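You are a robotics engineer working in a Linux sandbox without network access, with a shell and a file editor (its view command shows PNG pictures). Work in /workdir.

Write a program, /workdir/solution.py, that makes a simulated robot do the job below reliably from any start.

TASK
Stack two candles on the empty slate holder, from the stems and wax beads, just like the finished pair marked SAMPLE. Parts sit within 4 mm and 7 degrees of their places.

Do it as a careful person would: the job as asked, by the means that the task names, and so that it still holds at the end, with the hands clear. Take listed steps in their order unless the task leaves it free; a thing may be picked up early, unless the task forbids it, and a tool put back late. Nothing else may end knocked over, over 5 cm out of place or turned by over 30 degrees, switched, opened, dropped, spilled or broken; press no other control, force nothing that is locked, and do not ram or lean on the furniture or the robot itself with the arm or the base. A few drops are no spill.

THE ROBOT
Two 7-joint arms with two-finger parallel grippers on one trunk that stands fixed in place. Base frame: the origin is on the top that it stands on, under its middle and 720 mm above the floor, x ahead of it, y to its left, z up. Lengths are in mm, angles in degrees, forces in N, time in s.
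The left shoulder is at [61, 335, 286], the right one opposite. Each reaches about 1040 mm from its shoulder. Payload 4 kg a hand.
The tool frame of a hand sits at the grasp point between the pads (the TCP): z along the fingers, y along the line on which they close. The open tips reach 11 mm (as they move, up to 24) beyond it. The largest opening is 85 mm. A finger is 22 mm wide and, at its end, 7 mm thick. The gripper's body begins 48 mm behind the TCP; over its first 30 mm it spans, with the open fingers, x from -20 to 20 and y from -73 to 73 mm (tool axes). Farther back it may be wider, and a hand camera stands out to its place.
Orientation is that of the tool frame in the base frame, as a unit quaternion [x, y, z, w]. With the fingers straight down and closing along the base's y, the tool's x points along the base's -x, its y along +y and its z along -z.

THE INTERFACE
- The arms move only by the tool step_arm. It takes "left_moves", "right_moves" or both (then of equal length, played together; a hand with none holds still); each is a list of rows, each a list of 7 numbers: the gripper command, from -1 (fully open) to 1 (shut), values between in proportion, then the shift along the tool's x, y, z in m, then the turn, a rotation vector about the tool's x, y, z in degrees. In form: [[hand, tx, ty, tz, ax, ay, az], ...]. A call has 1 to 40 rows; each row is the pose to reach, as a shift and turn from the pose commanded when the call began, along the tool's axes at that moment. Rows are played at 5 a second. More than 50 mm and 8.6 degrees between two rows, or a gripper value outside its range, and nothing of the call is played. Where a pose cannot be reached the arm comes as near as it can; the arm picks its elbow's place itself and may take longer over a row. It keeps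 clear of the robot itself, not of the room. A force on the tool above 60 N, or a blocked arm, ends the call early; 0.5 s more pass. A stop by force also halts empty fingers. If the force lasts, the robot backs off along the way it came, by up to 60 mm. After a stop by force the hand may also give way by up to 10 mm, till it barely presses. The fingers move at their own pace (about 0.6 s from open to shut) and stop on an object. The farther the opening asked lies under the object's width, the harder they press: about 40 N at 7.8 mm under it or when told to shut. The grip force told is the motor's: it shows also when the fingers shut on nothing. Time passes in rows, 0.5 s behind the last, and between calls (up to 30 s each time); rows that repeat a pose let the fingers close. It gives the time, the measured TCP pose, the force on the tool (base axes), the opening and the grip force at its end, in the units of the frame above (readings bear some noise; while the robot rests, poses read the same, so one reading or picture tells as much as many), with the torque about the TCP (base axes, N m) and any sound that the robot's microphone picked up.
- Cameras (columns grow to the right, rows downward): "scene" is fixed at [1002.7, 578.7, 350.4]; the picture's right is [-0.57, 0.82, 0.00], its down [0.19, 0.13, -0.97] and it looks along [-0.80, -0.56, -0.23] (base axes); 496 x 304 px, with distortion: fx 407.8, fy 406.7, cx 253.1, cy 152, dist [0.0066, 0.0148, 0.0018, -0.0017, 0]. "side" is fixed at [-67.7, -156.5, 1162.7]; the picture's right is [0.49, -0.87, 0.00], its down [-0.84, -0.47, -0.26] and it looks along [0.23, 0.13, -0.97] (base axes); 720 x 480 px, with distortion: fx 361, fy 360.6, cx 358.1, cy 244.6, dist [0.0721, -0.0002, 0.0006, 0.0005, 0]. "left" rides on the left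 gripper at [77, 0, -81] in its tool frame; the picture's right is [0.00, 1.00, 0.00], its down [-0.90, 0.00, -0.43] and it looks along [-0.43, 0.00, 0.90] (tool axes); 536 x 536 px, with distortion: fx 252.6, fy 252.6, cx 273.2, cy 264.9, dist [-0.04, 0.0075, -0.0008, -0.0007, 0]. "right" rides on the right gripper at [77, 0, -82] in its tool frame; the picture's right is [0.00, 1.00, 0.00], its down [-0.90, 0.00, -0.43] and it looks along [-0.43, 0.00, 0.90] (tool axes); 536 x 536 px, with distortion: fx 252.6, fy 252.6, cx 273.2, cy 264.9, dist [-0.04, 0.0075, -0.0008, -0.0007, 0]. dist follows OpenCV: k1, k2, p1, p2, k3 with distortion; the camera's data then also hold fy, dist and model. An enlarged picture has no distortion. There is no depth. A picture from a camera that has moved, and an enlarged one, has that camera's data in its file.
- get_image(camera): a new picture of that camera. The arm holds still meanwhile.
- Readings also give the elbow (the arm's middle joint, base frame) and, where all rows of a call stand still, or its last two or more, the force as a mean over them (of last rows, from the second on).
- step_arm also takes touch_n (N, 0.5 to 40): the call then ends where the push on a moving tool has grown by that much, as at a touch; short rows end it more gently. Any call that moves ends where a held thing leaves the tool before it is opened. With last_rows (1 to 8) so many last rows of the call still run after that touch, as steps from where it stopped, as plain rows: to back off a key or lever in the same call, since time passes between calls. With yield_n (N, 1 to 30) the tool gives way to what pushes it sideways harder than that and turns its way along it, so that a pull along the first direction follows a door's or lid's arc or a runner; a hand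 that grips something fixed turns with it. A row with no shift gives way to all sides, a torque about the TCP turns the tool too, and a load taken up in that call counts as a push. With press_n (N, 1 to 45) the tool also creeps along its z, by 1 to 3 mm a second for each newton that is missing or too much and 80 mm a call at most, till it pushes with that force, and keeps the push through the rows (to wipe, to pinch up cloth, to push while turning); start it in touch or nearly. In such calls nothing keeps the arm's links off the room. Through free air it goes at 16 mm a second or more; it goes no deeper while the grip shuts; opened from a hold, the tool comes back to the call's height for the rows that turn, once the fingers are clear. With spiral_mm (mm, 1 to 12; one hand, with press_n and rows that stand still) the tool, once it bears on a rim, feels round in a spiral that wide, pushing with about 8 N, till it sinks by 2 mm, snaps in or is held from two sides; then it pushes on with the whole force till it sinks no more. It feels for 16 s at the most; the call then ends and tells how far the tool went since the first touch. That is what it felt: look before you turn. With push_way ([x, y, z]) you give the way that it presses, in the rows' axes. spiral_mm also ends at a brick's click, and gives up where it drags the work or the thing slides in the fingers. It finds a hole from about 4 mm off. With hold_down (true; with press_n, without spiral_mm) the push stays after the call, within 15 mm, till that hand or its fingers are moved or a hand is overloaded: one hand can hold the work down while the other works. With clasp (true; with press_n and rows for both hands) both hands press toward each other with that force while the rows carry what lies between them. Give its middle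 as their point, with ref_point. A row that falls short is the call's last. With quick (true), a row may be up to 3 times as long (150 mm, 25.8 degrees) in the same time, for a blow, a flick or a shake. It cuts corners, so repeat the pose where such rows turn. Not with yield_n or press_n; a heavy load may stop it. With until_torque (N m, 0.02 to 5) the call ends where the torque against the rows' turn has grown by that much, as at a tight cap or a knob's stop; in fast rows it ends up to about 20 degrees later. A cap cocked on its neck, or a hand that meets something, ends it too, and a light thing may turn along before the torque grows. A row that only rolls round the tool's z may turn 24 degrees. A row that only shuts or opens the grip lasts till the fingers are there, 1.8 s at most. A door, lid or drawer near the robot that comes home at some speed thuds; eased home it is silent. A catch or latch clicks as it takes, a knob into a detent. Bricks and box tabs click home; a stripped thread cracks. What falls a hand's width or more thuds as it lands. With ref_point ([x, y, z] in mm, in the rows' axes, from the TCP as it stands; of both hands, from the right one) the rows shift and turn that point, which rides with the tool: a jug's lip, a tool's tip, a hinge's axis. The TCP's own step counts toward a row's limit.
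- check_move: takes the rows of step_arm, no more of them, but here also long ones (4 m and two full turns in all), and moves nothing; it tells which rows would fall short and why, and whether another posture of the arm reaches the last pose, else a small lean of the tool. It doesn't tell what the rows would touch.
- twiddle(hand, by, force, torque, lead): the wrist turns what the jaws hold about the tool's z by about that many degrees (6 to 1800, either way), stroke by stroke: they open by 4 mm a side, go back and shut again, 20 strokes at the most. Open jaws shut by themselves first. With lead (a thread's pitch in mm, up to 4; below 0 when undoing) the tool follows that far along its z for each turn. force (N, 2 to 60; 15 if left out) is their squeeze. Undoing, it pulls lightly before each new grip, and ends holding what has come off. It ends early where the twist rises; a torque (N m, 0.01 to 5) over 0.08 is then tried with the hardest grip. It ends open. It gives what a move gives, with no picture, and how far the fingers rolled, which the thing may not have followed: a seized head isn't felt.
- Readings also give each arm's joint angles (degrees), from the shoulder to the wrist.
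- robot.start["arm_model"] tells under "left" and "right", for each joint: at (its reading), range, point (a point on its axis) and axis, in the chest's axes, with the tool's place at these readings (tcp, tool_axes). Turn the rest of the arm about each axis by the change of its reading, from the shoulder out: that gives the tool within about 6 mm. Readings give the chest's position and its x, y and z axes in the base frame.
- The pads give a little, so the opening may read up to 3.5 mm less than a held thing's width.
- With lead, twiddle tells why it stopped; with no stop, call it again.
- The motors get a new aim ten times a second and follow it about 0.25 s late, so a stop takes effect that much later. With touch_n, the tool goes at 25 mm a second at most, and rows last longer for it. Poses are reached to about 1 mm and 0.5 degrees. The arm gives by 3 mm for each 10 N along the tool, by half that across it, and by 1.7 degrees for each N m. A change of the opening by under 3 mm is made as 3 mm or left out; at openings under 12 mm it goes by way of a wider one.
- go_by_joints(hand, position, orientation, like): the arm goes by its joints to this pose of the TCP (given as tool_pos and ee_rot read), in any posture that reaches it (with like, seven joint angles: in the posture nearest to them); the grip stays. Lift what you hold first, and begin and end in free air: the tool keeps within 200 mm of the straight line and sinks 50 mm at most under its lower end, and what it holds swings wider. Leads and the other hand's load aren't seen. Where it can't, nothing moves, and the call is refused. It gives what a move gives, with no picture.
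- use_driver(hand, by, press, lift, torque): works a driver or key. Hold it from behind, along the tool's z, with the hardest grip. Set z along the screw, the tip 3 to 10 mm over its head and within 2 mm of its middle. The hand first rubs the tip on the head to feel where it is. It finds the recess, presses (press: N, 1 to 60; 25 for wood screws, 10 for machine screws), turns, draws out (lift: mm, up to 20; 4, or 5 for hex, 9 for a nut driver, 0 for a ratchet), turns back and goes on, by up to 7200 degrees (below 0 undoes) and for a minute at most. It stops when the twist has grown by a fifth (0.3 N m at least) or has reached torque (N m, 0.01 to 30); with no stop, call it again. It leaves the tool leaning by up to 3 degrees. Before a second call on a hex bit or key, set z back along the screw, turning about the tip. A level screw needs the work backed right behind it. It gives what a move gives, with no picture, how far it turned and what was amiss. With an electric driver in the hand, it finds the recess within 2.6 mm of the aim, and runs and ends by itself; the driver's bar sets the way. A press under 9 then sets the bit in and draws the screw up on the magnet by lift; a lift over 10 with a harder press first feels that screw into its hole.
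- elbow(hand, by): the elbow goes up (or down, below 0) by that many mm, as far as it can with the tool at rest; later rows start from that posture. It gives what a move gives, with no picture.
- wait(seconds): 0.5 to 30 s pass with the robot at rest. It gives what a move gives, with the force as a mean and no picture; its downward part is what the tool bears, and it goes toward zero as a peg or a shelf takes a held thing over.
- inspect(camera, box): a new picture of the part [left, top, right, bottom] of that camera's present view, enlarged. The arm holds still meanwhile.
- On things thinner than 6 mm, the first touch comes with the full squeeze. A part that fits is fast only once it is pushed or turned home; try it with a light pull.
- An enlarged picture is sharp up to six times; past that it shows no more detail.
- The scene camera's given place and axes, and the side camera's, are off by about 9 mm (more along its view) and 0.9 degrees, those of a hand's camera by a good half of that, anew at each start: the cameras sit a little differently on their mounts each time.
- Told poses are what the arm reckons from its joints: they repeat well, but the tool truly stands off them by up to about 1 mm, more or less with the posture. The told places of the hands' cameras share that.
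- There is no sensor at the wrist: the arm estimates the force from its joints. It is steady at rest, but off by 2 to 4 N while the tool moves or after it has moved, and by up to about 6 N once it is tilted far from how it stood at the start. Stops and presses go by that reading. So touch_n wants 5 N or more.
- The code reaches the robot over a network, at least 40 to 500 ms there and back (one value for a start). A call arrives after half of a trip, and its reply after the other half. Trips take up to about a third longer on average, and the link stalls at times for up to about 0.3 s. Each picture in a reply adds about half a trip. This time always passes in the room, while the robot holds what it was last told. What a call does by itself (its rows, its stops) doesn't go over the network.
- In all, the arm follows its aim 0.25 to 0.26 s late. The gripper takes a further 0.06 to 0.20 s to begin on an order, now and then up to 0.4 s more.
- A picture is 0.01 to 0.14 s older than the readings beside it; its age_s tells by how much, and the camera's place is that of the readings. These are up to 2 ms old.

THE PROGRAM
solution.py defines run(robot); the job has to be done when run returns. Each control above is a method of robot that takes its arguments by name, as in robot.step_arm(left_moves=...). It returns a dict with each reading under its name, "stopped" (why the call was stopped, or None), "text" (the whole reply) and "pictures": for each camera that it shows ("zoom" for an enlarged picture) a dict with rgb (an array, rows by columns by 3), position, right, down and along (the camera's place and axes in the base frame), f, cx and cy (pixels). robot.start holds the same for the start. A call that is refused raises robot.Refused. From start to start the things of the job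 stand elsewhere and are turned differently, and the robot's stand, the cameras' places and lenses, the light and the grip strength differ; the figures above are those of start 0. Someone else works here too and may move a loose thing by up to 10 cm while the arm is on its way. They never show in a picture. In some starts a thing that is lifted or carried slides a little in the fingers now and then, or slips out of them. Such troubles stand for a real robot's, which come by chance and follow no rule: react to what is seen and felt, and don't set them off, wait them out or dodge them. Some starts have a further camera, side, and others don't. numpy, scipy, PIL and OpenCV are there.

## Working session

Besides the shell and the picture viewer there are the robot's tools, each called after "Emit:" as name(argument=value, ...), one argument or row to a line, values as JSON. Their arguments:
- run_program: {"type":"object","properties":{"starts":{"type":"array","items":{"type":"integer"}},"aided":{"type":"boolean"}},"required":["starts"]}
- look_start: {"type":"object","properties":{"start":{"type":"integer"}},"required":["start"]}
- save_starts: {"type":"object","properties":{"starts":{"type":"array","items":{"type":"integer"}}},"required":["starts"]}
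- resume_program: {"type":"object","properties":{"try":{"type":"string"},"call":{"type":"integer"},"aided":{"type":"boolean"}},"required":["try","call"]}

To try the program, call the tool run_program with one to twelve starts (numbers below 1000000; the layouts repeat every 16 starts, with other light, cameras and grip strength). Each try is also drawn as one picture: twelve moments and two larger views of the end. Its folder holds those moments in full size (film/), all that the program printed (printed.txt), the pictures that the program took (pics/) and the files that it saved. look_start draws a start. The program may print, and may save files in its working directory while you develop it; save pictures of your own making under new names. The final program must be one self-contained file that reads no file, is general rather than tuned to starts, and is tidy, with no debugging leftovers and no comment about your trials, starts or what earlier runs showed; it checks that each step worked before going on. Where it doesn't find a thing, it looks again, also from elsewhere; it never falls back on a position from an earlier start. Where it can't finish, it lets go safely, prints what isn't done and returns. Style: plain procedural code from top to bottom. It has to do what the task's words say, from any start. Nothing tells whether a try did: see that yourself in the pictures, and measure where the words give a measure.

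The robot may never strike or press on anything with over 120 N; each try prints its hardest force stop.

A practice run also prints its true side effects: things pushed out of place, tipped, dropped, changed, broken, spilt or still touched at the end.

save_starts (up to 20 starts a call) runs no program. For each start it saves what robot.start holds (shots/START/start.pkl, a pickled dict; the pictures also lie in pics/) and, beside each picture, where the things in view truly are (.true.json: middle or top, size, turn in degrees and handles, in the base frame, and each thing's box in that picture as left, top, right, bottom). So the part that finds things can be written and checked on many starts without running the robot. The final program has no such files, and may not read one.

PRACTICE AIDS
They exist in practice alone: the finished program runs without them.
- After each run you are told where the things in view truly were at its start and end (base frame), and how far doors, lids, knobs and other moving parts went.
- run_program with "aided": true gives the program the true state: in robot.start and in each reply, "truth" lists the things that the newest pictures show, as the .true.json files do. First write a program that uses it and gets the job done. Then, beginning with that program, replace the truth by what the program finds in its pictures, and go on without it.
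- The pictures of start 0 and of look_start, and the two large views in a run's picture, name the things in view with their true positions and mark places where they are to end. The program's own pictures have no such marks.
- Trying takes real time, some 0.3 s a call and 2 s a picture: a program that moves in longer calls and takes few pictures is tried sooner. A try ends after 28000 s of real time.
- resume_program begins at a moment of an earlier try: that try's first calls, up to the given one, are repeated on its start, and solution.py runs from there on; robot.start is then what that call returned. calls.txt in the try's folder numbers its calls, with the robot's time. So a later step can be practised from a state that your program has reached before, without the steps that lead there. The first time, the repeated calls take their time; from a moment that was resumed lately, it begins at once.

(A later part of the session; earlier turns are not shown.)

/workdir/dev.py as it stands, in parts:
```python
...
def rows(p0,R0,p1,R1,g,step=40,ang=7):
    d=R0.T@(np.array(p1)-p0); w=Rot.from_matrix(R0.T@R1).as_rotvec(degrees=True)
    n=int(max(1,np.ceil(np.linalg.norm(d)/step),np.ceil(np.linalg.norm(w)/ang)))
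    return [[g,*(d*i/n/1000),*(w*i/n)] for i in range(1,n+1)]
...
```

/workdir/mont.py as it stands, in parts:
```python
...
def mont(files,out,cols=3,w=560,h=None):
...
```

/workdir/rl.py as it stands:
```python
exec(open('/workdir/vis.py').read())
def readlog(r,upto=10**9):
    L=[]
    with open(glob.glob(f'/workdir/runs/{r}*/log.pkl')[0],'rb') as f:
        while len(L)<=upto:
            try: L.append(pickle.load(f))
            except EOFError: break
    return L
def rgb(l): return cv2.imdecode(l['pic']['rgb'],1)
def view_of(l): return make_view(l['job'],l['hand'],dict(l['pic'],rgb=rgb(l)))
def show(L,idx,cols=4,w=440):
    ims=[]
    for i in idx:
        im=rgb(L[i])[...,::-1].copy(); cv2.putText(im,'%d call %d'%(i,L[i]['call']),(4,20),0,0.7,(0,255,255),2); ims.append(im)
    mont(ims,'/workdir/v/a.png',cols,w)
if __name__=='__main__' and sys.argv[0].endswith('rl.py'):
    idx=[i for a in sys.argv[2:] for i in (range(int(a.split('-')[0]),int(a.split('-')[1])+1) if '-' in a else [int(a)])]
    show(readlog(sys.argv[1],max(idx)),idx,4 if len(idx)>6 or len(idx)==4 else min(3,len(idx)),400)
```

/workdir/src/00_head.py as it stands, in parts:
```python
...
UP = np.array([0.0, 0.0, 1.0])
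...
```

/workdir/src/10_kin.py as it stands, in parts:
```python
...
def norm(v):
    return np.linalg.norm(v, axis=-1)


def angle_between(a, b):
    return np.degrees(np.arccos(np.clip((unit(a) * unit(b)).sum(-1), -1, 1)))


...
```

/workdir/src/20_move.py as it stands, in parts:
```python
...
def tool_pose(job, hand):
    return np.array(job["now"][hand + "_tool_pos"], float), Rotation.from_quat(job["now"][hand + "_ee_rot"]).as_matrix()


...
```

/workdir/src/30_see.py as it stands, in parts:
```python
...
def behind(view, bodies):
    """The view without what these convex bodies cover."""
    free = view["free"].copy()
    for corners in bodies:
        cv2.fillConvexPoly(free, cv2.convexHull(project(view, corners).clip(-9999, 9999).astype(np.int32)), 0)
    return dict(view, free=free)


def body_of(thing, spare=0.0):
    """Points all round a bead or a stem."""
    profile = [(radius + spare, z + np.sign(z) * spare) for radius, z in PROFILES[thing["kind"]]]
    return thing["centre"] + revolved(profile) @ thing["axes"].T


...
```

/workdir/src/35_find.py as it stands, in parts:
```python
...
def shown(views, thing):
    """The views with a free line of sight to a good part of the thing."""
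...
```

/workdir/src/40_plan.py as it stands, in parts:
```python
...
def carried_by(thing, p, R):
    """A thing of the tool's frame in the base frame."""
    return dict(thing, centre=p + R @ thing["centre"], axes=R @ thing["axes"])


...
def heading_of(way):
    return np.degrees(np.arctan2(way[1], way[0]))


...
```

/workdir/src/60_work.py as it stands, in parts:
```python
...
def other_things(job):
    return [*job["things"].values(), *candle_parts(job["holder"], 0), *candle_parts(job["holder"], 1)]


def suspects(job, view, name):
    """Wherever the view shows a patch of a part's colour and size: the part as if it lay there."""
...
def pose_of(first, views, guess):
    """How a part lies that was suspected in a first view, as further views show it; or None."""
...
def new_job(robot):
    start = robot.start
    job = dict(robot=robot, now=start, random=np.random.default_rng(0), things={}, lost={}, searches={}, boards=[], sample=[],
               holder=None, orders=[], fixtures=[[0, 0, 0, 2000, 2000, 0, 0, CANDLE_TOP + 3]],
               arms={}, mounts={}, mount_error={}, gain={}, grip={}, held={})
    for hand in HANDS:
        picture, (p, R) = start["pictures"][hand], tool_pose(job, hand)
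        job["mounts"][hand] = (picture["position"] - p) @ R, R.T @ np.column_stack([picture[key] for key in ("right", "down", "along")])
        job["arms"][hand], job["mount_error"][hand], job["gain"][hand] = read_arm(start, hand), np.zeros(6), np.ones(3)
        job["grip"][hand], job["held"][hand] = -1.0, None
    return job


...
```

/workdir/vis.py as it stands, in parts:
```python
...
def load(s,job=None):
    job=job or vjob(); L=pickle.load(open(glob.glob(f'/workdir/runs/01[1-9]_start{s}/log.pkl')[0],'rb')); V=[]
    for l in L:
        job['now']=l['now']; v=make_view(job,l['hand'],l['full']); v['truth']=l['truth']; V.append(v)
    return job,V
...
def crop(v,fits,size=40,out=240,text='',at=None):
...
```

View /workdir/v/a.png

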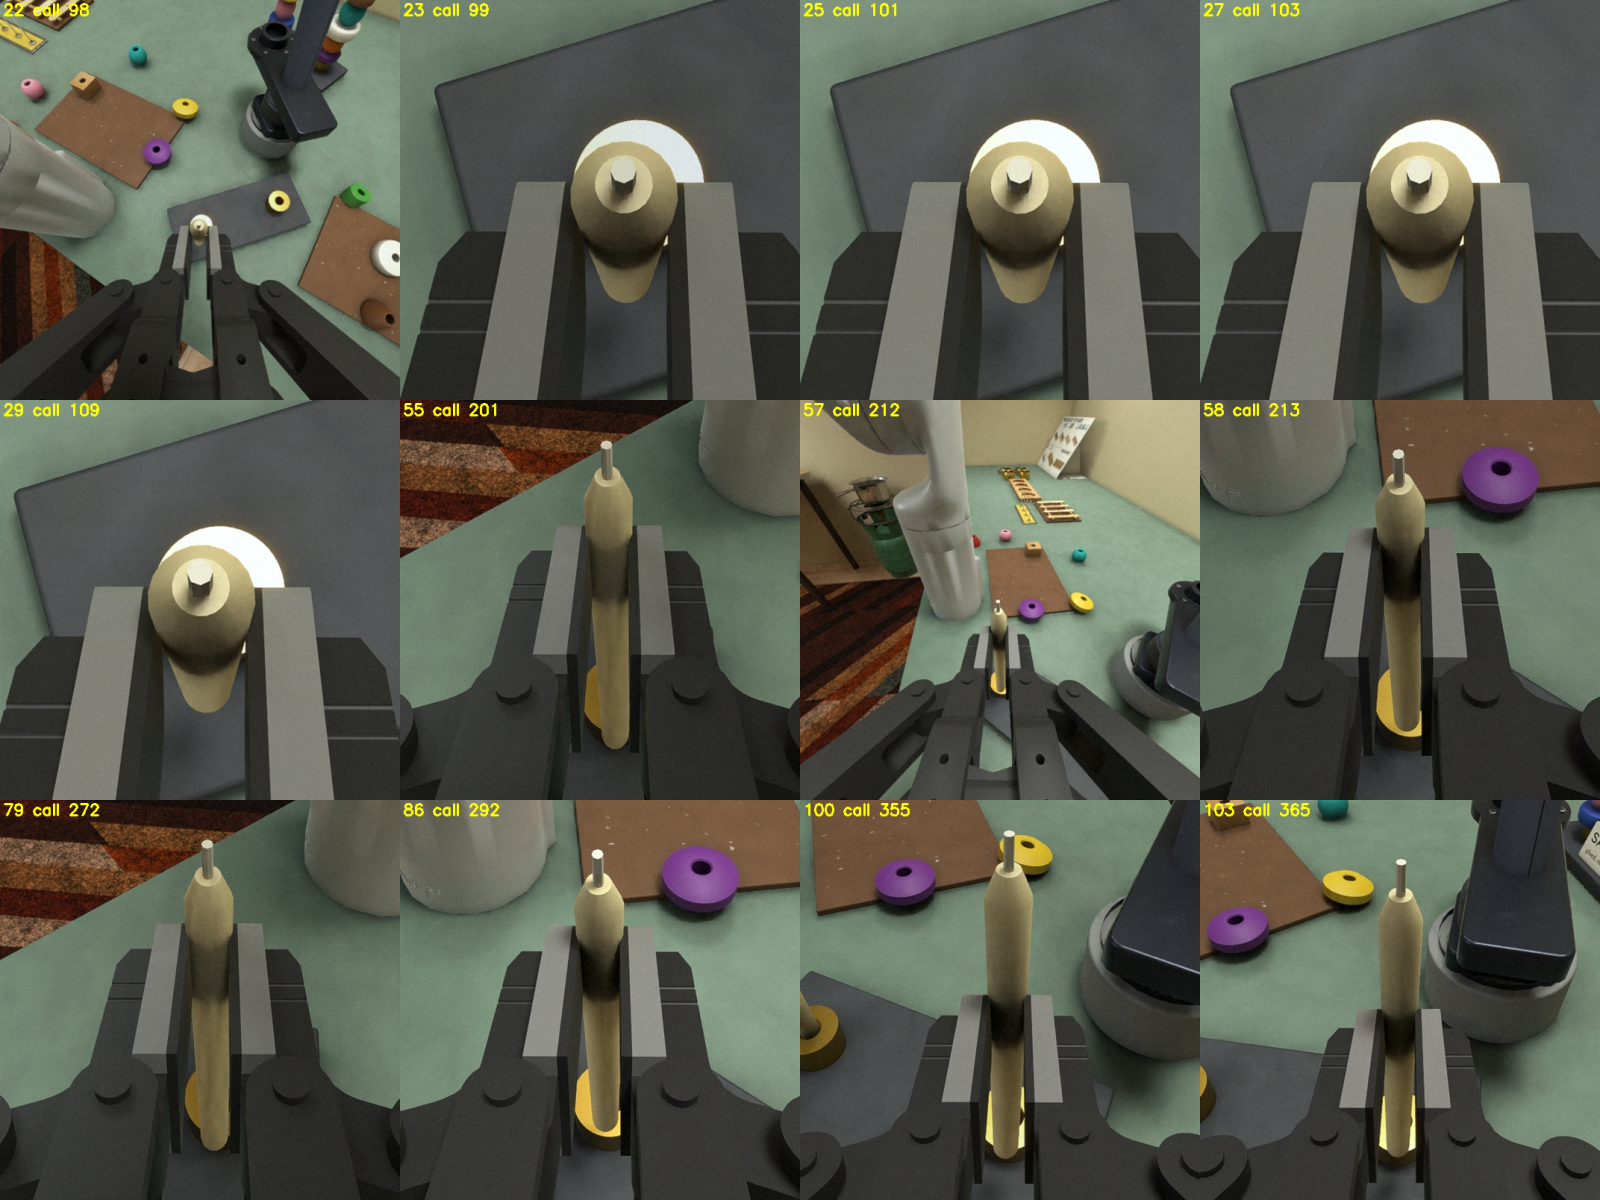

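```bash
cd /workdir && cut -c1-230 runs/026_start12/trace.txt | head -64; echo; cut -c1-230 runs/026_start10/trace.txt | head -42
```

```text
[45|13|167] first stem right 20 room 1.00 measured <[-249.9, -372.5, 78.6] t0.1 err[0.1, 2.5, -0.4] t0 1.00/0.89/0.85/1.00>
[47|13|172]    down [-0.5, 0.3, 0.3] None
[49|13|177]    held 10.1 force 7.2 asked 7.3
[51|13|181] ! dropped on purpose first stem [-197.7, -258.1, 190.3]
[52|13|184] ! lost first stem [-145.0, -215.2, 185.1] None
[81|20|245] ! examined <[-405.0, 202.5, 10.0] t90.0 err[12.0, 316.5, 5.0] t90 >
[110|27|298] ! examined <[-407.5, -115.0, 10.0] t90.0 err[9.5, -1.0, 5.0] t90 > <[-416.5, -114.3, 5.2] t89.9 err[0.5, -0.3, 0.2] t90 1.00/0.97/0.88/1.00>
[132|29|352] first stem right 70 room 1.00 measured <[-416.4, -112.0, 5.2] t89.7 err[0.6, 2.0, 0.2] t90 1.00/0.95/0.88/1.00>
[134|29|357]    down [-0.1, 0.4, 0.9] None
[136|29|361]    held 9.4 force 6.7 asked 7.3
[142|31|376]    in hand None stem [] socket [1.1, -204.8, 34.0] False drop 0.0
[152|34|414]    in hand None stem [] socket [1.3, -204.7, 34.0] False drop 0.0
[154|36|414]    in hand None stem [] socket [1.3, -204.7, 34.0] False drop 0.0
[156|38|414]    in hand None stem [] socket [1.3, -204.7, 34.0] False drop 0.0
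[158|40|414]    in hand None stem [] socket [1.3, -204.7, 34.0] False drop 0.0
[160|42|414]    in hand None stem [] socket [1.3, -204.7, 34.0] False drop 0.0
[162|44|414]    in hand None stem [] socket [1.3, -204.7, 34.0] False drop 0.0
[174|44|449] ! set down first stem [-416.7, -111.4, 4.9] [-0.0, 0.6, 0.8]
[192|51|479] ! examined <[-415.0, -110.0, 10.0] t90.0 err[3.0, 4.0, 5.0] t90 > <[-417.1, -113.2, 5.0] t90.0 err[0.9, 0.8, 0.0] t90 1.00/0.98/0.98/1.00>
[199|53|493] first stem right 55 room 1.00 measured <[-416.7, -111.3, 5.3] t89.9 err[1.3, 2.7, 0.3] t90 1.00/0.96/0.85/1.00>
[201|53|498]    down [0.2, 0.2, 1.4] None
[203|53|503]    held 9.4 force 6.8 asked 7.3
[210|55|522]    in hand None stem [] socket [9.2, -204.8, 34.0] False drop 0.0
[219|58|557]    in hand None stem [] socket [7.8, -196.5, 34.0] False drop 0.0
[221|60|557]    in hand None stem [] socket [7.8, -196.5, 34.0] False drop 0.0
[223|62|557]    in hand <[18.2, -178.0, 128.0] t1.2 err[0.2, -0.0, -2.0] t1 1.00/0.84/0.92/0.48> stem [] socket [7.8, -196.5, 34.0] False drop 0.0
[225|62|563]    lowered 15.9 stopped in row 10 (right hand): the force on the tool changed by as much as was asked; the commanded pose now 
[228|64|564]    in hand None stem [] socket [7.8, -196.5, 34.0] False drop 0.0
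[230|66|564]    in hand None stem [] socket [7.8, -196.5, 34.0] False drop 0.0
[232|68|564]    in hand None stem [] socket [7.8, -196.5, 34.0] False drop 0.0
[241|68|594] ! set down first stem [-416.3, -110.9, 5.2] [-0.1, -0.3, 1.9]
[257|75|623] ! examined <[-415.0, -110.0, 10.0] t90.0 err[3.0, 4.0, 5.0] t90 > <[-417.2, -113.3, 5.0] t90.0 err[0.8, 0.7, 0.0] t90 1.00/0.98/0.98/1.00>
[263|77|636] first stem right 55 room 1.00 measured <[-416.9, -111.1, 5.1] t89.9 err[1.1, 2.9, 0.1] t90 1.00/0.95/0.96/1.00>
[265|77|642]    down [-0.5, -0.8, 1.5] None
[267|77|646]    held 9.4 force 6.8 asked 7.3
[273|79|659]    in hand <[14.7, -180.2, 128.5] t0.5 err[-0.3, 0.8, -1.5] t0 1.00/0.86/0.92/0.62> stem [] socket [9.8, -202.2, 34.0] False drop 0.0
[283|82|695]    in hand None stem [] socket [7.6, -196.5, 34.0] False drop 0.0
[285|84|695]    in hand None stem [] socket [7.6, -196.5, 34.0] False drop 0.0
[287|86|695]    in hand None stem [] socket [7.6, -196.5, 34.0] False drop 0.0
[289|88|695]    in hand None stem [] socket [7.6, -196.5, 34.0] False drop 0.0
[291|90|695]    in hand None stem [] socket [7.6, -196.5, 34.0] False drop 0.0
[293|92|695]    in hand None stem [] socket [7.6, -196.5, 34.0] False drop 0.0
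[299|92|720] ! set down first stem [-416.3, -109.9, 5.6] [0.1, -0.3, 1.9]
[315|99|749] ! examined <[-412.5, -107.5, 10.0] t90.0 err[4.5, 4.5, 5.0] t90 > <[-415.7, -111.6, 5.0] t90.0 err[1.3, 0.4, 0.0] t90 1.00/0.98/0.98/1.00>
[322|101|771] first stem right 70 room 1.00 measured <[-415.7, -109.7, 5.0] t89.6 err[1.3, 2.3, -0.0] t90 1.00/0.95/0.81/1.00>
[324|101|776]    down [0.1, 0.5, 0.7] None
[326|101|780]    held 9.4 force 7.1 asked 7.3
[336|103|810]    in hand None stem [] socket [7.6, -196.5, 34.0] False drop 0.0
[346|106|846]    in hand None stem [] socket [7.7, -196.3, 34.0] False drop 0.0
[348|108|846]    in hand None stem [] socket [7.7, -196.3, 34.0] False drop 0.0
[350|110|846]    in hand None stem [] socket [7.7, -196.3, 34.0] False drop 0.0
[352|112|846]    in hand None stem [] socket [7.7, -196.3, 34.0] False drop 0.0
[354|114|846]    in hand None stem [] socket [7.7, -196.3, 34.0] False drop 0.0
[356|116|846]    in hand None stem [] socket [7.7, -196.3, 34.0] False drop 0.0
[367|116|880] ! set down first stem [-416.2, -110.0, 5.2] [-0.2, -0.1, 1.0]
[383|123|908] ! examined <[-412.5, -107.5, 10.0] t90.0 err[5.5, 4.5, 5.0] t90 > <[-416.7, -111.5, 5.0] t90.0 err[1.3, 0.5, 0.0] t90 1.00/0.98/0.98/1.00>
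[390|125|921] first stem right 55 room 1.00 measured <[-416.3, -109.1, 5.3] t89.9 err[1.7, 2.9, 0.3] t90 1.00/0.96/0.85/1.00>
[392|125|927]    down [-0.1, -0.6, 1.4] None
[394|125|932]    held 9.4 force 18.0 asked 7.3
[395|125|936] ! lost first stem [-491.6, -198.4, 101.3] stopped (right hand): the held thing left the tool; the commanded pose is now the measured one
[435|132|1025] ! examined <[-467.5, -165.0, 10.0] t90.0 err[2.5, 5.0, 5.0] t90 > <[-468.9, -170.3, 5.1] t89.9 err[1.1, -0.3, 0.1] t90 0.98/0.97/0.97/1.00>
[454|134|1071] first stem right 70 room 1.00 measured <[-469.5, -167.6, 5.0] t89.6 err[0.5, 2.4, 0.0] t90 1.00/0.92/0.85/1.00>
[456|134|1076]    down [0.2, -0.5, 0.6] None
[458|134|1080]    held 9.4 force 16.7 asked 7.3

[46|13|165] first stem right 20 room 1.00 measured <[-109.3, -232.4, 79.1] t0.2 err[-0.3, 0.6, 0.1] t0 1.00/0.97/0.38/1.00>
[48|13|171]    down [0.4, 0.0, 0.5] None
[50|13|175]    held 9.9 force 13.7 asked 7.3
[52|13|180] ! dropped on purpose first stem [-3.8, -195.4, 188.4]
[53|13|183] ! lost first stem [10.6, -185.2, 192.5] None
[69|20|209] ! examined <[47.5, -187.5, 10.0] t90.0 err[-3.5, -1.5, -1.0] t90 > <[51.2, -186.2, 11.0] t90.0 err[0.2, -0.2, 0.0] t90 0.96/0.95/0.94/1.00>
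[74|22|224] first stem right 55 room 1.00 measured <[50.6, -186.6, 11.0] t89.6 err[-0.4, -0.6, 0.0] t90 1.00/0.92/0.81/0.86>
[76|22|230]    down [0.4, -0.5, 0.4] None
[78|22|234]    held 9.7 force 6.3 asked 7.3
[83|24|246]    in hand <[168.9, -59.3, 128.8] t0.9 err[0.9, 0.7, -0.2] t1 1.00/0.83/0.92/0.53> stem [] socket [146.9, -57.0, 34.0] False drop 0.0
[88|25|266] refused it found no way there; nothing moved [75.0, 37.0, -19.0, 92.0, 13.0, 96.0, -37.0]
[96|27|288]    in hand None stem [] socket [146.9, -56.4, 34.0] False drop 0.0
[98|29|288]    in hand <[160.5, -40.9, 126.9] t0.6 err[-0.5, 0.1, -2.1] t1 1.00/0.80/0.96/0.55> stem [] socket [146.9, -56.4, 34.0] False drop 0.0
[100|29|296]    lowered -2.5 None
[103|30|300]    check <[145.9, -55.8, 89.0] t1.5 err[0.9, 0.2, -0.0] t1 1.00/0.88/0.88/0.96>
[111|32|314] second stem left 20 room 1.00 measured <[383.7, 251.0, 79.2] t0.1 err[0.7, 1.0, 0.2] t0 1.00/0.74/0.92/1.00>
[113|32|320]    down [0.3, 0.3, -0.4] None
[115|32|325]    held 9.9 force 6.7 asked 7.3
[117|32|330] ! dropped on purpose second stem [284.3, 65.3, 185.5]
[118|32|332] ! lost second stem [245.4, 35.8, 180.7] None
[140|39|413] ! examined <[325.0, 27.5, 10.0] t90.0 err[-2.0, 1.5, -1.0] t90 > <[321.8, 32.7, 10.9] t89.9 err[-5.2, 6.7, -0.1] t90 0.95/0.88/0.88/1.00>
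[148|41|429] second stem right 55 room 0.18 measured <[321.6, 33.7, 10.8] t88.5 err[-5.4, 7.7, -0.2] t90 1.00/0.83/0.27/0.98>
[150|41|436]    down [-0.1, 0.2, -0.2] None
[152|41|440]    held 9.7 force 6.7 asked 7.3
[156|43|448]    in hand <[243.6, 34.7, 123.2] t1.5 err[2.6, 0.7, 3.2] t178 1.00/0.72/0.31/0.68> stem [] socket [218.2, 33.4, 34.0] True drop 0.0
[158|43|455]    lowered 0.3 stopped in row 18 (right hand): the force on the tool changed by as much as was asked; the commanded pose now 
[161|44|459]    check <[212.4, 31.8, 88.8] t4.6 err[9.4, 1.8, 2.8] t163 1.00/0.81/0.81/1.00>
[169|46|474] blue left 32 room 1.00 measured <[466.0, 292.7, 8.1] t0.2 err[0.0, 0.7, 0.1] t0 1.00/0.69/0.97/1.00>
[171|46|480]    down [0.1, 0.3, 0.6] None
[173|46|485]    held 48.9 force 18.3 asked 46.0
[175|46|489] ! dropped on purpose blue [453.1, 195.4, 120.3]
[176|46|491] ! lost blue [389.9, 73.0, 149.0] None
[200|53|571] ! examined <[460.0, 182.5, 15.0] t0.0 err[2.0, -1.5, 1.0] t0 > <[458.2, 183.3, 14.0] t0.0 err[0.2, -0.7, 0.0] t0 1.00/0.99/0.88/1.00>
[204|55|576] blue left 32 room 1.00 measured <[458.1, 183.9, 14.1] t0.2 err[0.1, -0.1, 0.1] t0 1.00/0.83/0.92/1.00>
[206|55|582]    down [0.1, 0.3, 0.0] None
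[208|55|586]    held 50.0 force 18.6 asked 46.0
[212|57|590]    in hand <[200.0, -70.3, 183.2] t0.5 err[0.0, 0.7, 0.2] t1 0.75/1.00/0.86/1.00> stem <[146.6, -56.2, 89.0] t1.6 err[0.6, -0.2, -0.0] t1 1.00/0.89/0.46/0.98> socket [146.6, -56.5, 34.0] True drop 0.0
[214|57|602]    lowered -0.7 None
[217|58|607]    check <[145.5, -57.2, 41.7] t0.9 err[-0.5, -0.2, -0.3] t0 1.00/0.99/0.64/0.84>
[228|60|633] pink right 32 room 1.00 measured <[-105.1, -353.1, 14.0] t0.2 err[-1.1, -0.1, 0.0] t0 1.00/1.00/0.90/1.00>
[230|60|639]    down [0.4, -0.1, -0.0] None
[232|60|643]    held 35.1 force 17.7 asked 32.0
```

```bash
cd /workdir && python - <<'E'
exec(open('rl.py').read().split("if __name__")[0])
A=readlog('026_start12',60); B=readlog('026_start10',45)
print(A[57]['job']['mount_error'], B[40]['job']['mount_error'])
ims=[]
for L,idx in ((A,[29,30,53,54,55,56]),(B,[34,36,38,40,42,43])):
    for i in idx:
        im=rgb(L[i])[...,::-1].copy(); cv2.putText(im,'%d call %d'%(i,L[i]['call']),(4,20),0,0.7,(0,255,255),2); ims.append(im)
mont(ims,'/workdir/v/a.png',4,430)
E
```

```text
{'left': array([ 0.77,  4.  ,  1.11,  0.59,  0.18, -0.19]), 'right': array([-1.6 ,  1.84, -2.16,  0.45,  0.08, -0.66])} {'left': array([ 3.83,  3.59,  5.2 , -0.03,  0.26, -0.05]), 'right': array([ 1.05,  1.93, -2.6 , -0.35,  0.69, -0.14])}
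```

View /workdir/v/a.png

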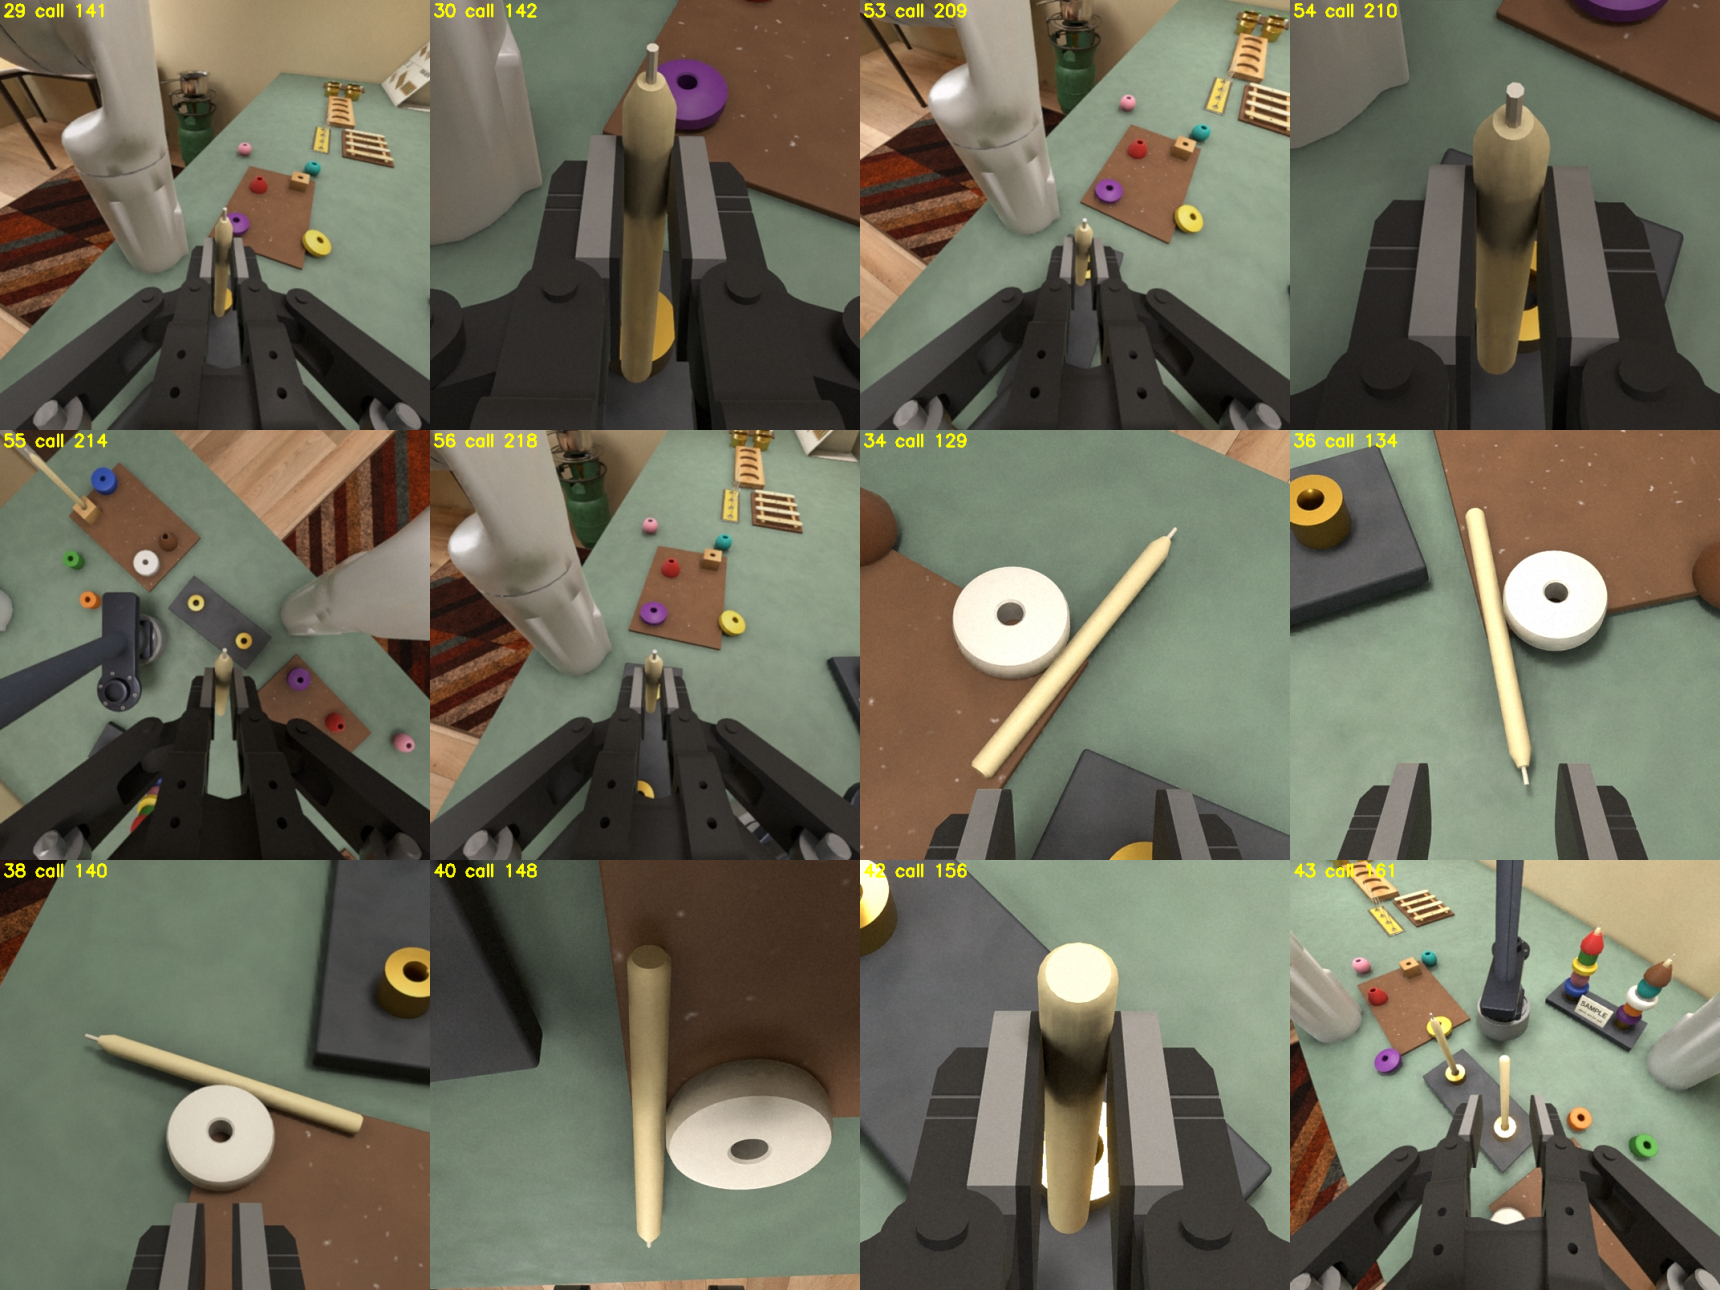

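```bash
cd /workdir && cat > t7.py <<'E'
exec(open('rl.py').read().split("if __name__")[0])
B=readlog('026_start10',45)
first=view_of(B[32]); job=B[33]['job']
print([ (i,B[i]['name']) for i in range(30,41)])
guess=suspects(job,first,'second stem')[0]; print(guess['centre'],guess['axes'][:,2])
views=[]
for i in (34,36,38):
    z=view_of(B[i]); nearer=[t for t in other_things(job) if norm(t['centre']-z['eye'])<norm(guess['centre']-z['eye'])]
    views.append(behind(dict(z,slack=1.0),[body_of(t) for t in nearer]))
print([t for t in B[33]['truth'] if 'stem' in t['name']])
_fit=fit; F=[]
def fit(*a,**k):
    f=_fit(*a,**k); F.append(f); print(a[1]['centre'],a[1]['axes'][:,2],'->',f['centre'],[round(f[k],2) for k in ('seen','outer','inner','colour')]); return f
pose_of(first,views,guess)
mont([crop(v,f,90,400) for f in (F[1],F[3],F[4]) for v in views],'v/a.png',3,400)
A=readlog('026_start12',60)
for i in (52,53,55,56,57):
    print(i,A[i]['job']['holder']['centre'],heading_of(A[i]['job']['holder']['axes'][:,0]),[(t['centre'],t['yaw']) for t in A[i]['truth'] if 'holder' in t['name']])
E
python t7.py
```

```text
[(30, 'get_image'), (31, 'inspect'), (32, 'get_image'), (33, 'get_image'), (34, 'inspect'), (35, 'get_image'), (36, 'inspect'), (37, 'get_image'), (38, 'inspect'), (39, 'get_image'), (40, 'inspect')]
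[325.   27.5  10. ] [-0.62  0.79  0.  ]
[{'name': 'wax stem', 'centre': [145.0, -56.0, 89.0], 'size': [10.0, 10.0, 146.0], 'yaw': 7.0, 'tilt': 1, 'foot_top_z': [16.0, 162.0]}, {'name': 'wax stem', 'centre': [327.0, 26.0, 11.0], 'size': [10.0, 10.0, 146.0], 'yaw': 39.0, 'tilt': 90, 'foot_top_z': [4.0, 17.0]}]
[327.62  23.24  12.1 ] [-0.63  0.77  0.1 ] -> [326.82  26.6   11.75] [np.float64(0.96), np.float64(0.78), np.float64(0.2), np.float32(0.99)]
[322.56  29.38  12.9 ] [-0.63  0.77  0.1 ] -> [321.82  32.75  11.01] [np.float64(0.95), np.float64(0.88), np.float64(0.88), np.float32(1.0)]
[317.49  35.52  13.71] [-0.63  0.77  0.1 ] -> [321.78  32.79  11.  ] [np.float64(0.95), np.float64(0.87), np.float64(0.87), np.float32(1.0)]
[322.56  29.38  12.9 ] [ 0.63 -0.77 -0.1 ] -> [326.82  27.04   9.11] [np.float64(0.94), np.float64(0.92), np.float64(0.23), np.float32(1.0)]
[327.62  23.24  12.1 ] [ 0.63 -0.77 -0.1 ] -> [327.33  26.3   10.57] [np.float64(0.95), np.float64(0.95), np.float64(0.62), np.float32(1.0)]
[332.69  17.11  11.29] [ 0.63 -0.77 -0.1 ] -> [331.4   21.55   7.9 ] [np.float64(0.96), np.float64(0.87), np.float64(0.29), np.float32(1.0)]
52 [  44.94 -159.1     0.  ] 51.95703192287521 [([36.0, -158.0, 17.0], -128.0)]
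53 [  44.94 -159.1     0.  ] 51.95703192287521 [([36.0, -158.0, 17.0], -128.0)]
55 [  44.94 -159.1     0.  ] 51.95703192287521 [([36.0, -158.0, 17.0], -128.0)]
56 [  43.16 -150.57    0.  ] 52.374626147784966 [([36.0, -158.0, 17.0], -128.0)]
57 [  43.16 -150.57    0.  ] 52.374626147784966 [([36.0, -158.0, 17.0], -128.0)]
```

View /workdir/v/a.png

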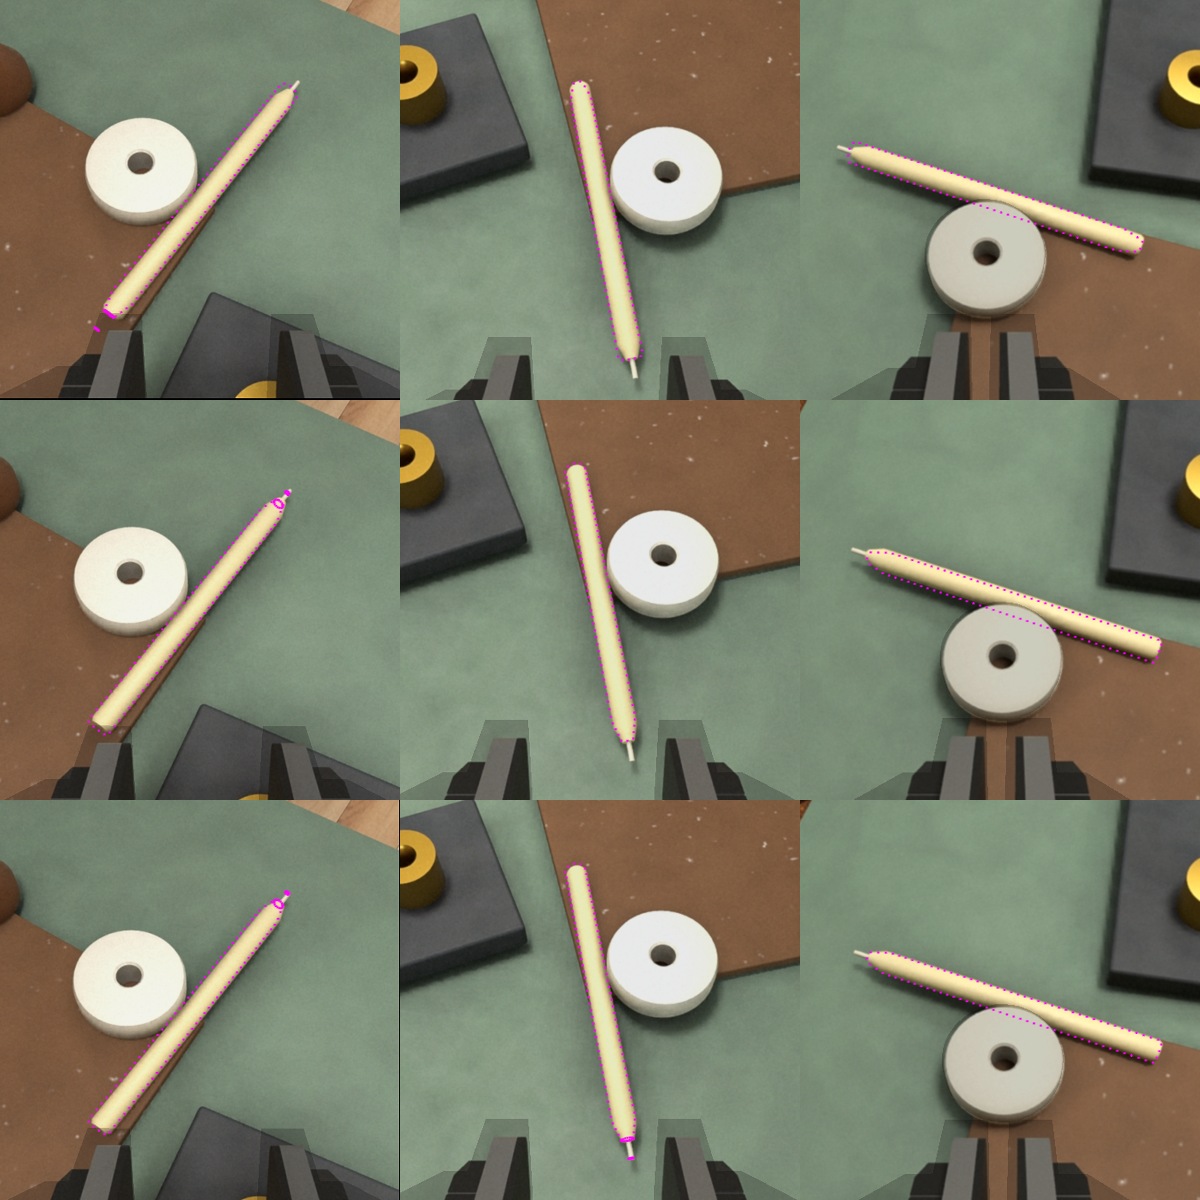

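```bash
cd /workdir && cat > t8.py <<'E'
exec(open('rl.py').read().split("if __name__")[0])
A=readlog('026_start12',130)
last=None
for i,l in enumerate(A):
    h=l['job']['holder']
    if h and (last is None or norm(h['centre']-last)>0.01):
        last=h['centre']; v=view_of(A[i-1]) if A[i-1]['name']=='get_image' else view_of(A[i-2])
        print(i,h['centre'],round(heading_of(h['axes'][:,0]),1),[round(h[k],2) for k in ('seen','outer','inner','colour')],'eye',v['eye'],'dist',norm(v['eye']-h['centre']).round(),angle_between(v['eye']-h['centre'],UP).round())
ims=[]
for i in (55,31,80):
    v=view_of(A[i]); h=A[i]['job']['holder']
    t=dict(h,centre=np.array([36.,-158,0]))
    for g in (h,t):
        f=fit([v],g,[6,6,0.5,0,0,2],4); print(i,g['centre'],f['centre'],[round(f[k],2) for k in ('seen','outer','inner','colour')]); ims.append(crop(v,f,130,520,at=t['centre']))
mont(ims,'v/a.png',3,520)
E
python t8.py
```

```text
11 [  36.49 -159.08   -0.12] 52.4 [np.float64(0.92), np.float64(0.87), np.float64(0.97), np.float32(0.83)] eye [-126.8 -308.9  377.9] dist 438.0 30.0
14 [  36.31 -158.46   -0.  ] 52.4 [np.float64(1.0), np.float64(0.92), np.float64(0.97), np.float32(0.83)] eye [-133.29 -213.69  372.21] dist 413.0 26.0
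21 [  36.42 -158.81   -0.  ] 52.5 [np.float64(1.0), np.float64(0.99), np.float64(0.94), np.float32(0.85)] eye [-123.31 -303.14  360.82] dist 420.0 31.0
32 [  36.68 -158.78    0.  ] 52.4 [np.float64(0.97), np.float64(0.96), np.float64(1.0), np.float32(0.79)] eye [  -9.02 -157.1   419.67] dist 422.0 6.0
52 [  44.94 -159.1     0.  ] 52.0 [np.float64(0.56), np.float64(0.84), np.float64(0.56), np.float32(0.35)] eye [-545.96 -208.57  125.17] dist 606.0 78.0
56 [  43.16 -150.57    0.  ] 52.4 [np.float64(0.95), np.float64(0.68), np.float64(0.43), np.float32(0.83)] eye [   0.49 -157.8   419.29] dist 422.0 6.0
76 [  45.58 -156.61    0.  ] 51.9 [np.float64(0.55), np.float64(0.92), np.float64(0.56), np.float32(0.35)] eye [-546.26 -208.47  124.67] dist 607.0 78.0
80 [  43.   -150.53    0.  ] 52.4 [np.float64(0.95), np.float64(0.66), np.float64(0.46), np.float32(0.85)] eye [  -0.12 -154.99  419.37] dist 422.0 6.0
104 [  43.03 -150.34    0.  ] 52.4 [np.float64(0.97), np.float64(0.65), np.float64(0.45), np.float32(0.81)] eye [  -3.12 -148.89  420.08] dist 423.0 6.0
124 [  50.52 -151.24    0.  ] 52.6 [np.float64(0.53), np.float64(0.6), np.float64(0.73), np.float32(0.37)] eye [-545.34 -206.87  125.17] dist 611.0 78.0
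55 [  44.94 -159.1     0.  ] [  43.16 -150.57    0.03] [np.float64(0.95), np.float64(0.68), np.float64(0.43), np.float32(0.83)]
55 [  36. -158.    0.] [  36.75 -158.84    0.07] [np.float64(0.95), np.float64(0.96), np.float64(1.0), np.float32(0.82)]
31 [  36.42 -158.81   -0.  ] [  36.68 -158.78    0.08] [np.float64(0.97), np.float64(0.96), np.float64(1.0), np.float32(0.79)]
31 [  36. -158.    0.] [  36.68 -158.78    0.08] [np.float64(0.97), np.float64(0.96), np.float64(1.0), np.float32(0.79)]
80 [  43.   -150.53    0.  ] [  38.74 -152.19    0.04] [np.float64(0.11), np.float64(0.25), np.float64(0.53), np.float32(0.0)]
80 [  36. -158.    0.] [  38.81 -158.54    0.04] [np.float64(0.13), np.float64(0.79), np.float64(0.25), np.float32(0.0)]
```

View /workdir/v/a.png

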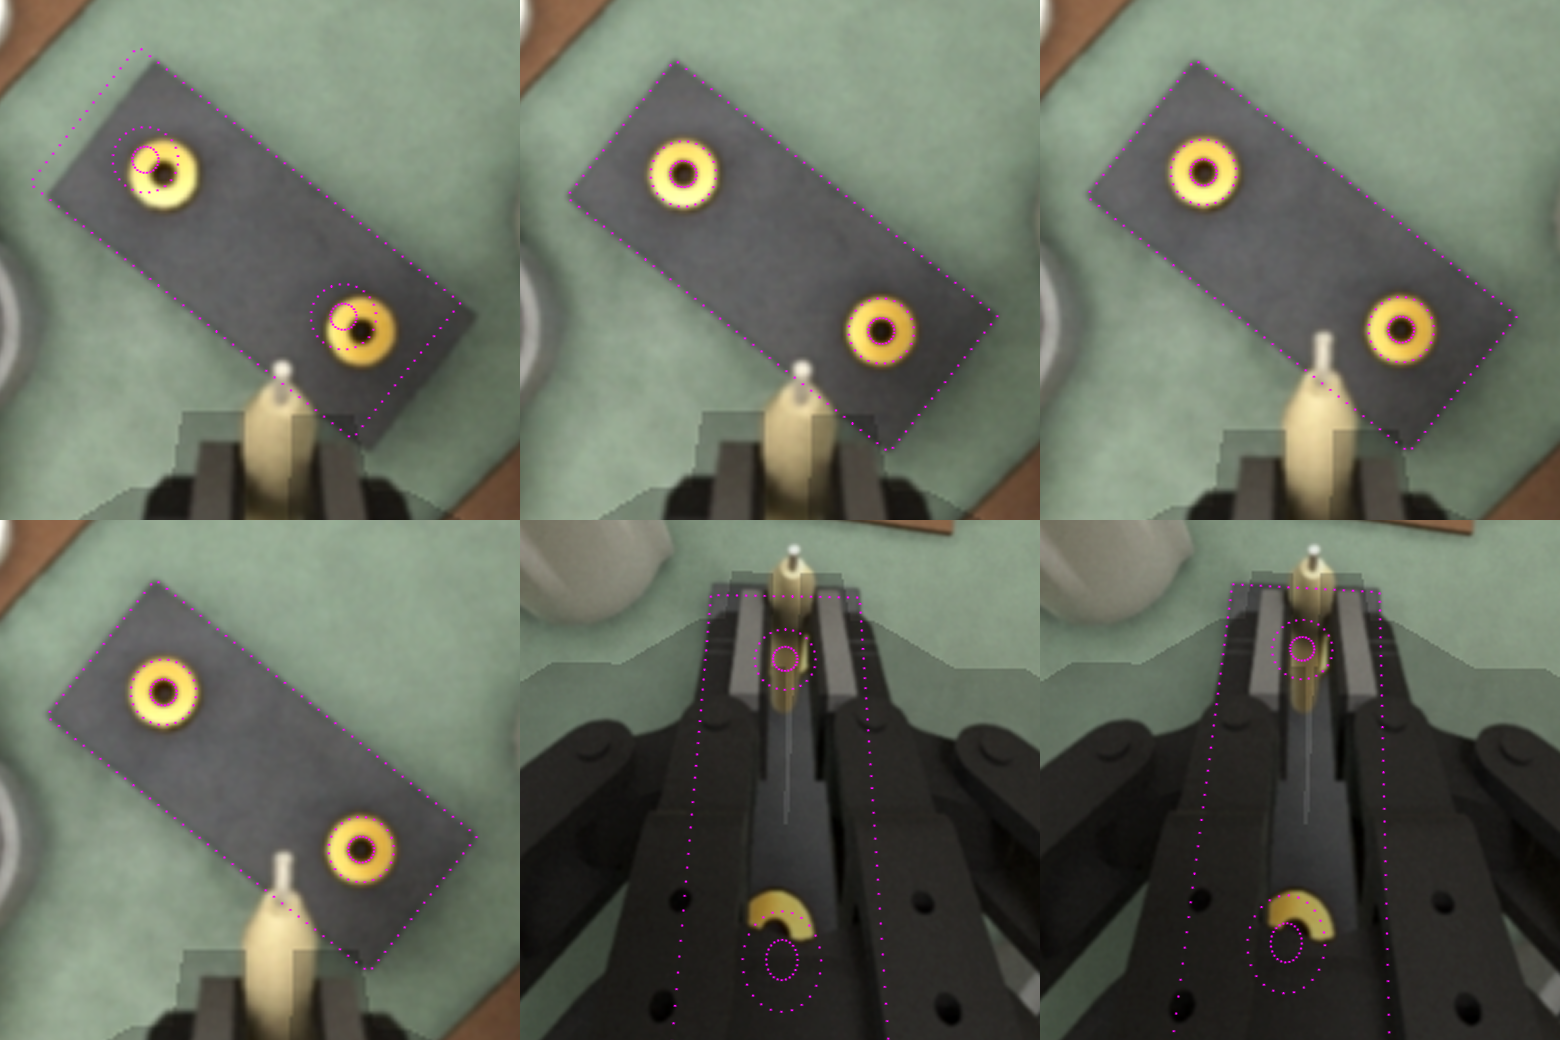

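```bash
cd /workdir && cat > mkheld.py <<'E'
exec(open('rl.py').read().split("if __name__")[0])
H=[];S=[]
for d in sorted(glob.glob('runs/018*')+glob.glob('runs/02[0-6]*')):
    r=os.path.basename(d)
    if not os.path.exists(d+'/log.pkl'): continue
    L=[]
    with open(d+'/log.pkl','rb') as f:
        while len(L)<420:
            try: L.append(pickle.load(f))
            except EOFError: break
    seen=[]
    for i,l in enumerate(L):
        j=l['job']
        if 'held' not in j: continue
        held=j['held'][l['hand']]
        if l['name']=='inspect' and held and held['kind']=='stem':
            key=(np.round(tool_pose(j,l['hand'])[0],0).tolist())
            if key not in seen and len(seen)<14:
                seen.append(key); H.append((r,i,L[i-1],l))
        if l['name']=='get_image' and j['holder'] and j.get('orders') and i<130 and r[:3] in ('018','026'): S.append((r,i,l))
pickle.dump(H,open('held.pkl','wb')); pickle.dump(S,open('slabs.pkl','wb')); print(len(H),len(S))
E
python mkheld.py; cat > t9.py <<'E'
exec(open('rl.py').read().split("if __name__")[0])
S=pickle.load(open('slabs.pkl','rb')); rows=[]
for r,i,l in S:
    T=[t for t in l['truth'] if 'holder' in t['name']]; j=l['job']; h=j['holder']
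    if not T: continue
    v=view_of(l); t=np.append(T[0]['centre'][:2],0); held=j['held'][l['hand']]
    if held: v=behind(v,[body_of(carried_by(held,*tool_pose(j,l['hand'])),2)])
    g=dict(h,centre=t)
    if not shown([v],g): continue
    f=fit([v],g,[6,6,0.5,0,0,2],4)
    w=fit([v],dict(g,centre=t+g['axes'][:,0]*12),[6,6,0.5,0,0,2],4)
    rows.append([norm(v['eye']-t),angle_between(v['eye']-t,UP),norm((f['centre']-t)[:2]),f['seen'],f['outer'],f['inner'],f['colour'],sum(map(len,h['stacks'])),norm((w['centre']-t)[:2]),w['outer'],w['inner']])
R=np.array(rows); np.save('slabrows.npy',R); print(len(R))
for lo,hi in ((0,30),(30,45),(45,55),(55,62),(62,70),(70,90)):
    for a,b in ((0,350),(350,500),(500,900)):
        m=(R[:,1]>=lo)&(R[:,1]<hi)&(R[:,0]>=a)&(R[:,0]<b)
        if m.any(): print(lo,hi,a,b,m.sum(),'err',np.percentile(R[m,2],[50,95,100]),'outer',np.percentile(R[m,4],[0,10,50]),'inner',np.percentile(R[m,5],[0,10,50]))
m=R[:,8]>6; print('wrong',m.sum(),np.percentile(R[m,9],[50,90,99,100]),np.percentile(R[m,10],[50,90,99,100]))
m=(R[:,8]>6)&(R[:,1]<60)&(R[:,0]<500); print('wrong near',m.sum(),np.percentile(R[m,9],[50,90,99,100]),np.percentile(R[m,10],[50,90,99,100]))
E
time python t9.py
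```

```text
42 558
371
0 30 0 350 195 err [0.86 1.93 4.1 ] outer [0.65 0.74 0.89] inner [0.17 0.8  0.92]
0 30 350 500 64 err [0.6  1.85 2.69] outer [0.67 0.78 0.95] inner [0.62 0.8  0.99]
30 45 0 350 22 err [1.24 4.95 5.04] outer [0.11 0.75 0.86] inner [0.18 0.28 0.82]
30 45 350 500 21 err [1.13 2.04 2.26] outer [0.51 0.67 0.91] inner [0.4  0.42 0.81]
30 45 500 900 8 err [1.51 1.91 1.97] outer [0.87 0.89 0.93] inner [0.73 0.73 0.78]
45 55 0 350 12 err [1.52 5.43 6.79] outer [0.58 0.66 0.84] inner [0.6  0.81 0.86]
45 55 350 500 6 err [1.24 2.83 2.99] outer [0.51 0.58 0.65] inner [0.25 0.38 0.93]
45 55 500 900 20 err [0.87 2.06 2.37] outer [0.61 0.87 0.92] inner [0.4  0.44 0.6 ]
55 62 350 500 17 err [1.37 2.23 2.38] outer [0.39 0.61 0.84] inner [0.21 0.38 0.73]
62 70 500 900 1 err [0.99 0.99 0.99] outer [0.85 0.85 0.85] inner [0.83 0.83 0.83]
70 90 350 500 2 err [3.72 4.61 4.71] outer [0.62 0.62 0.63] inner [0.66 0.67 0.72]
70 90 500 900 3 err [9.14 9.17 9.18] outer [0.82 0.84 0.92] inner [0.58 0.6  0.67]
wrong 370 [0.69 0.81 0.93 0.98] [0.4  0.73 0.9  0.97]
wrong near 332 [0.69 0.78 0.91 0.97] [0.39 0.73 0.85 0.97]
real	0m28.860s
user	0m30.050s
sys	0m1.601s
```

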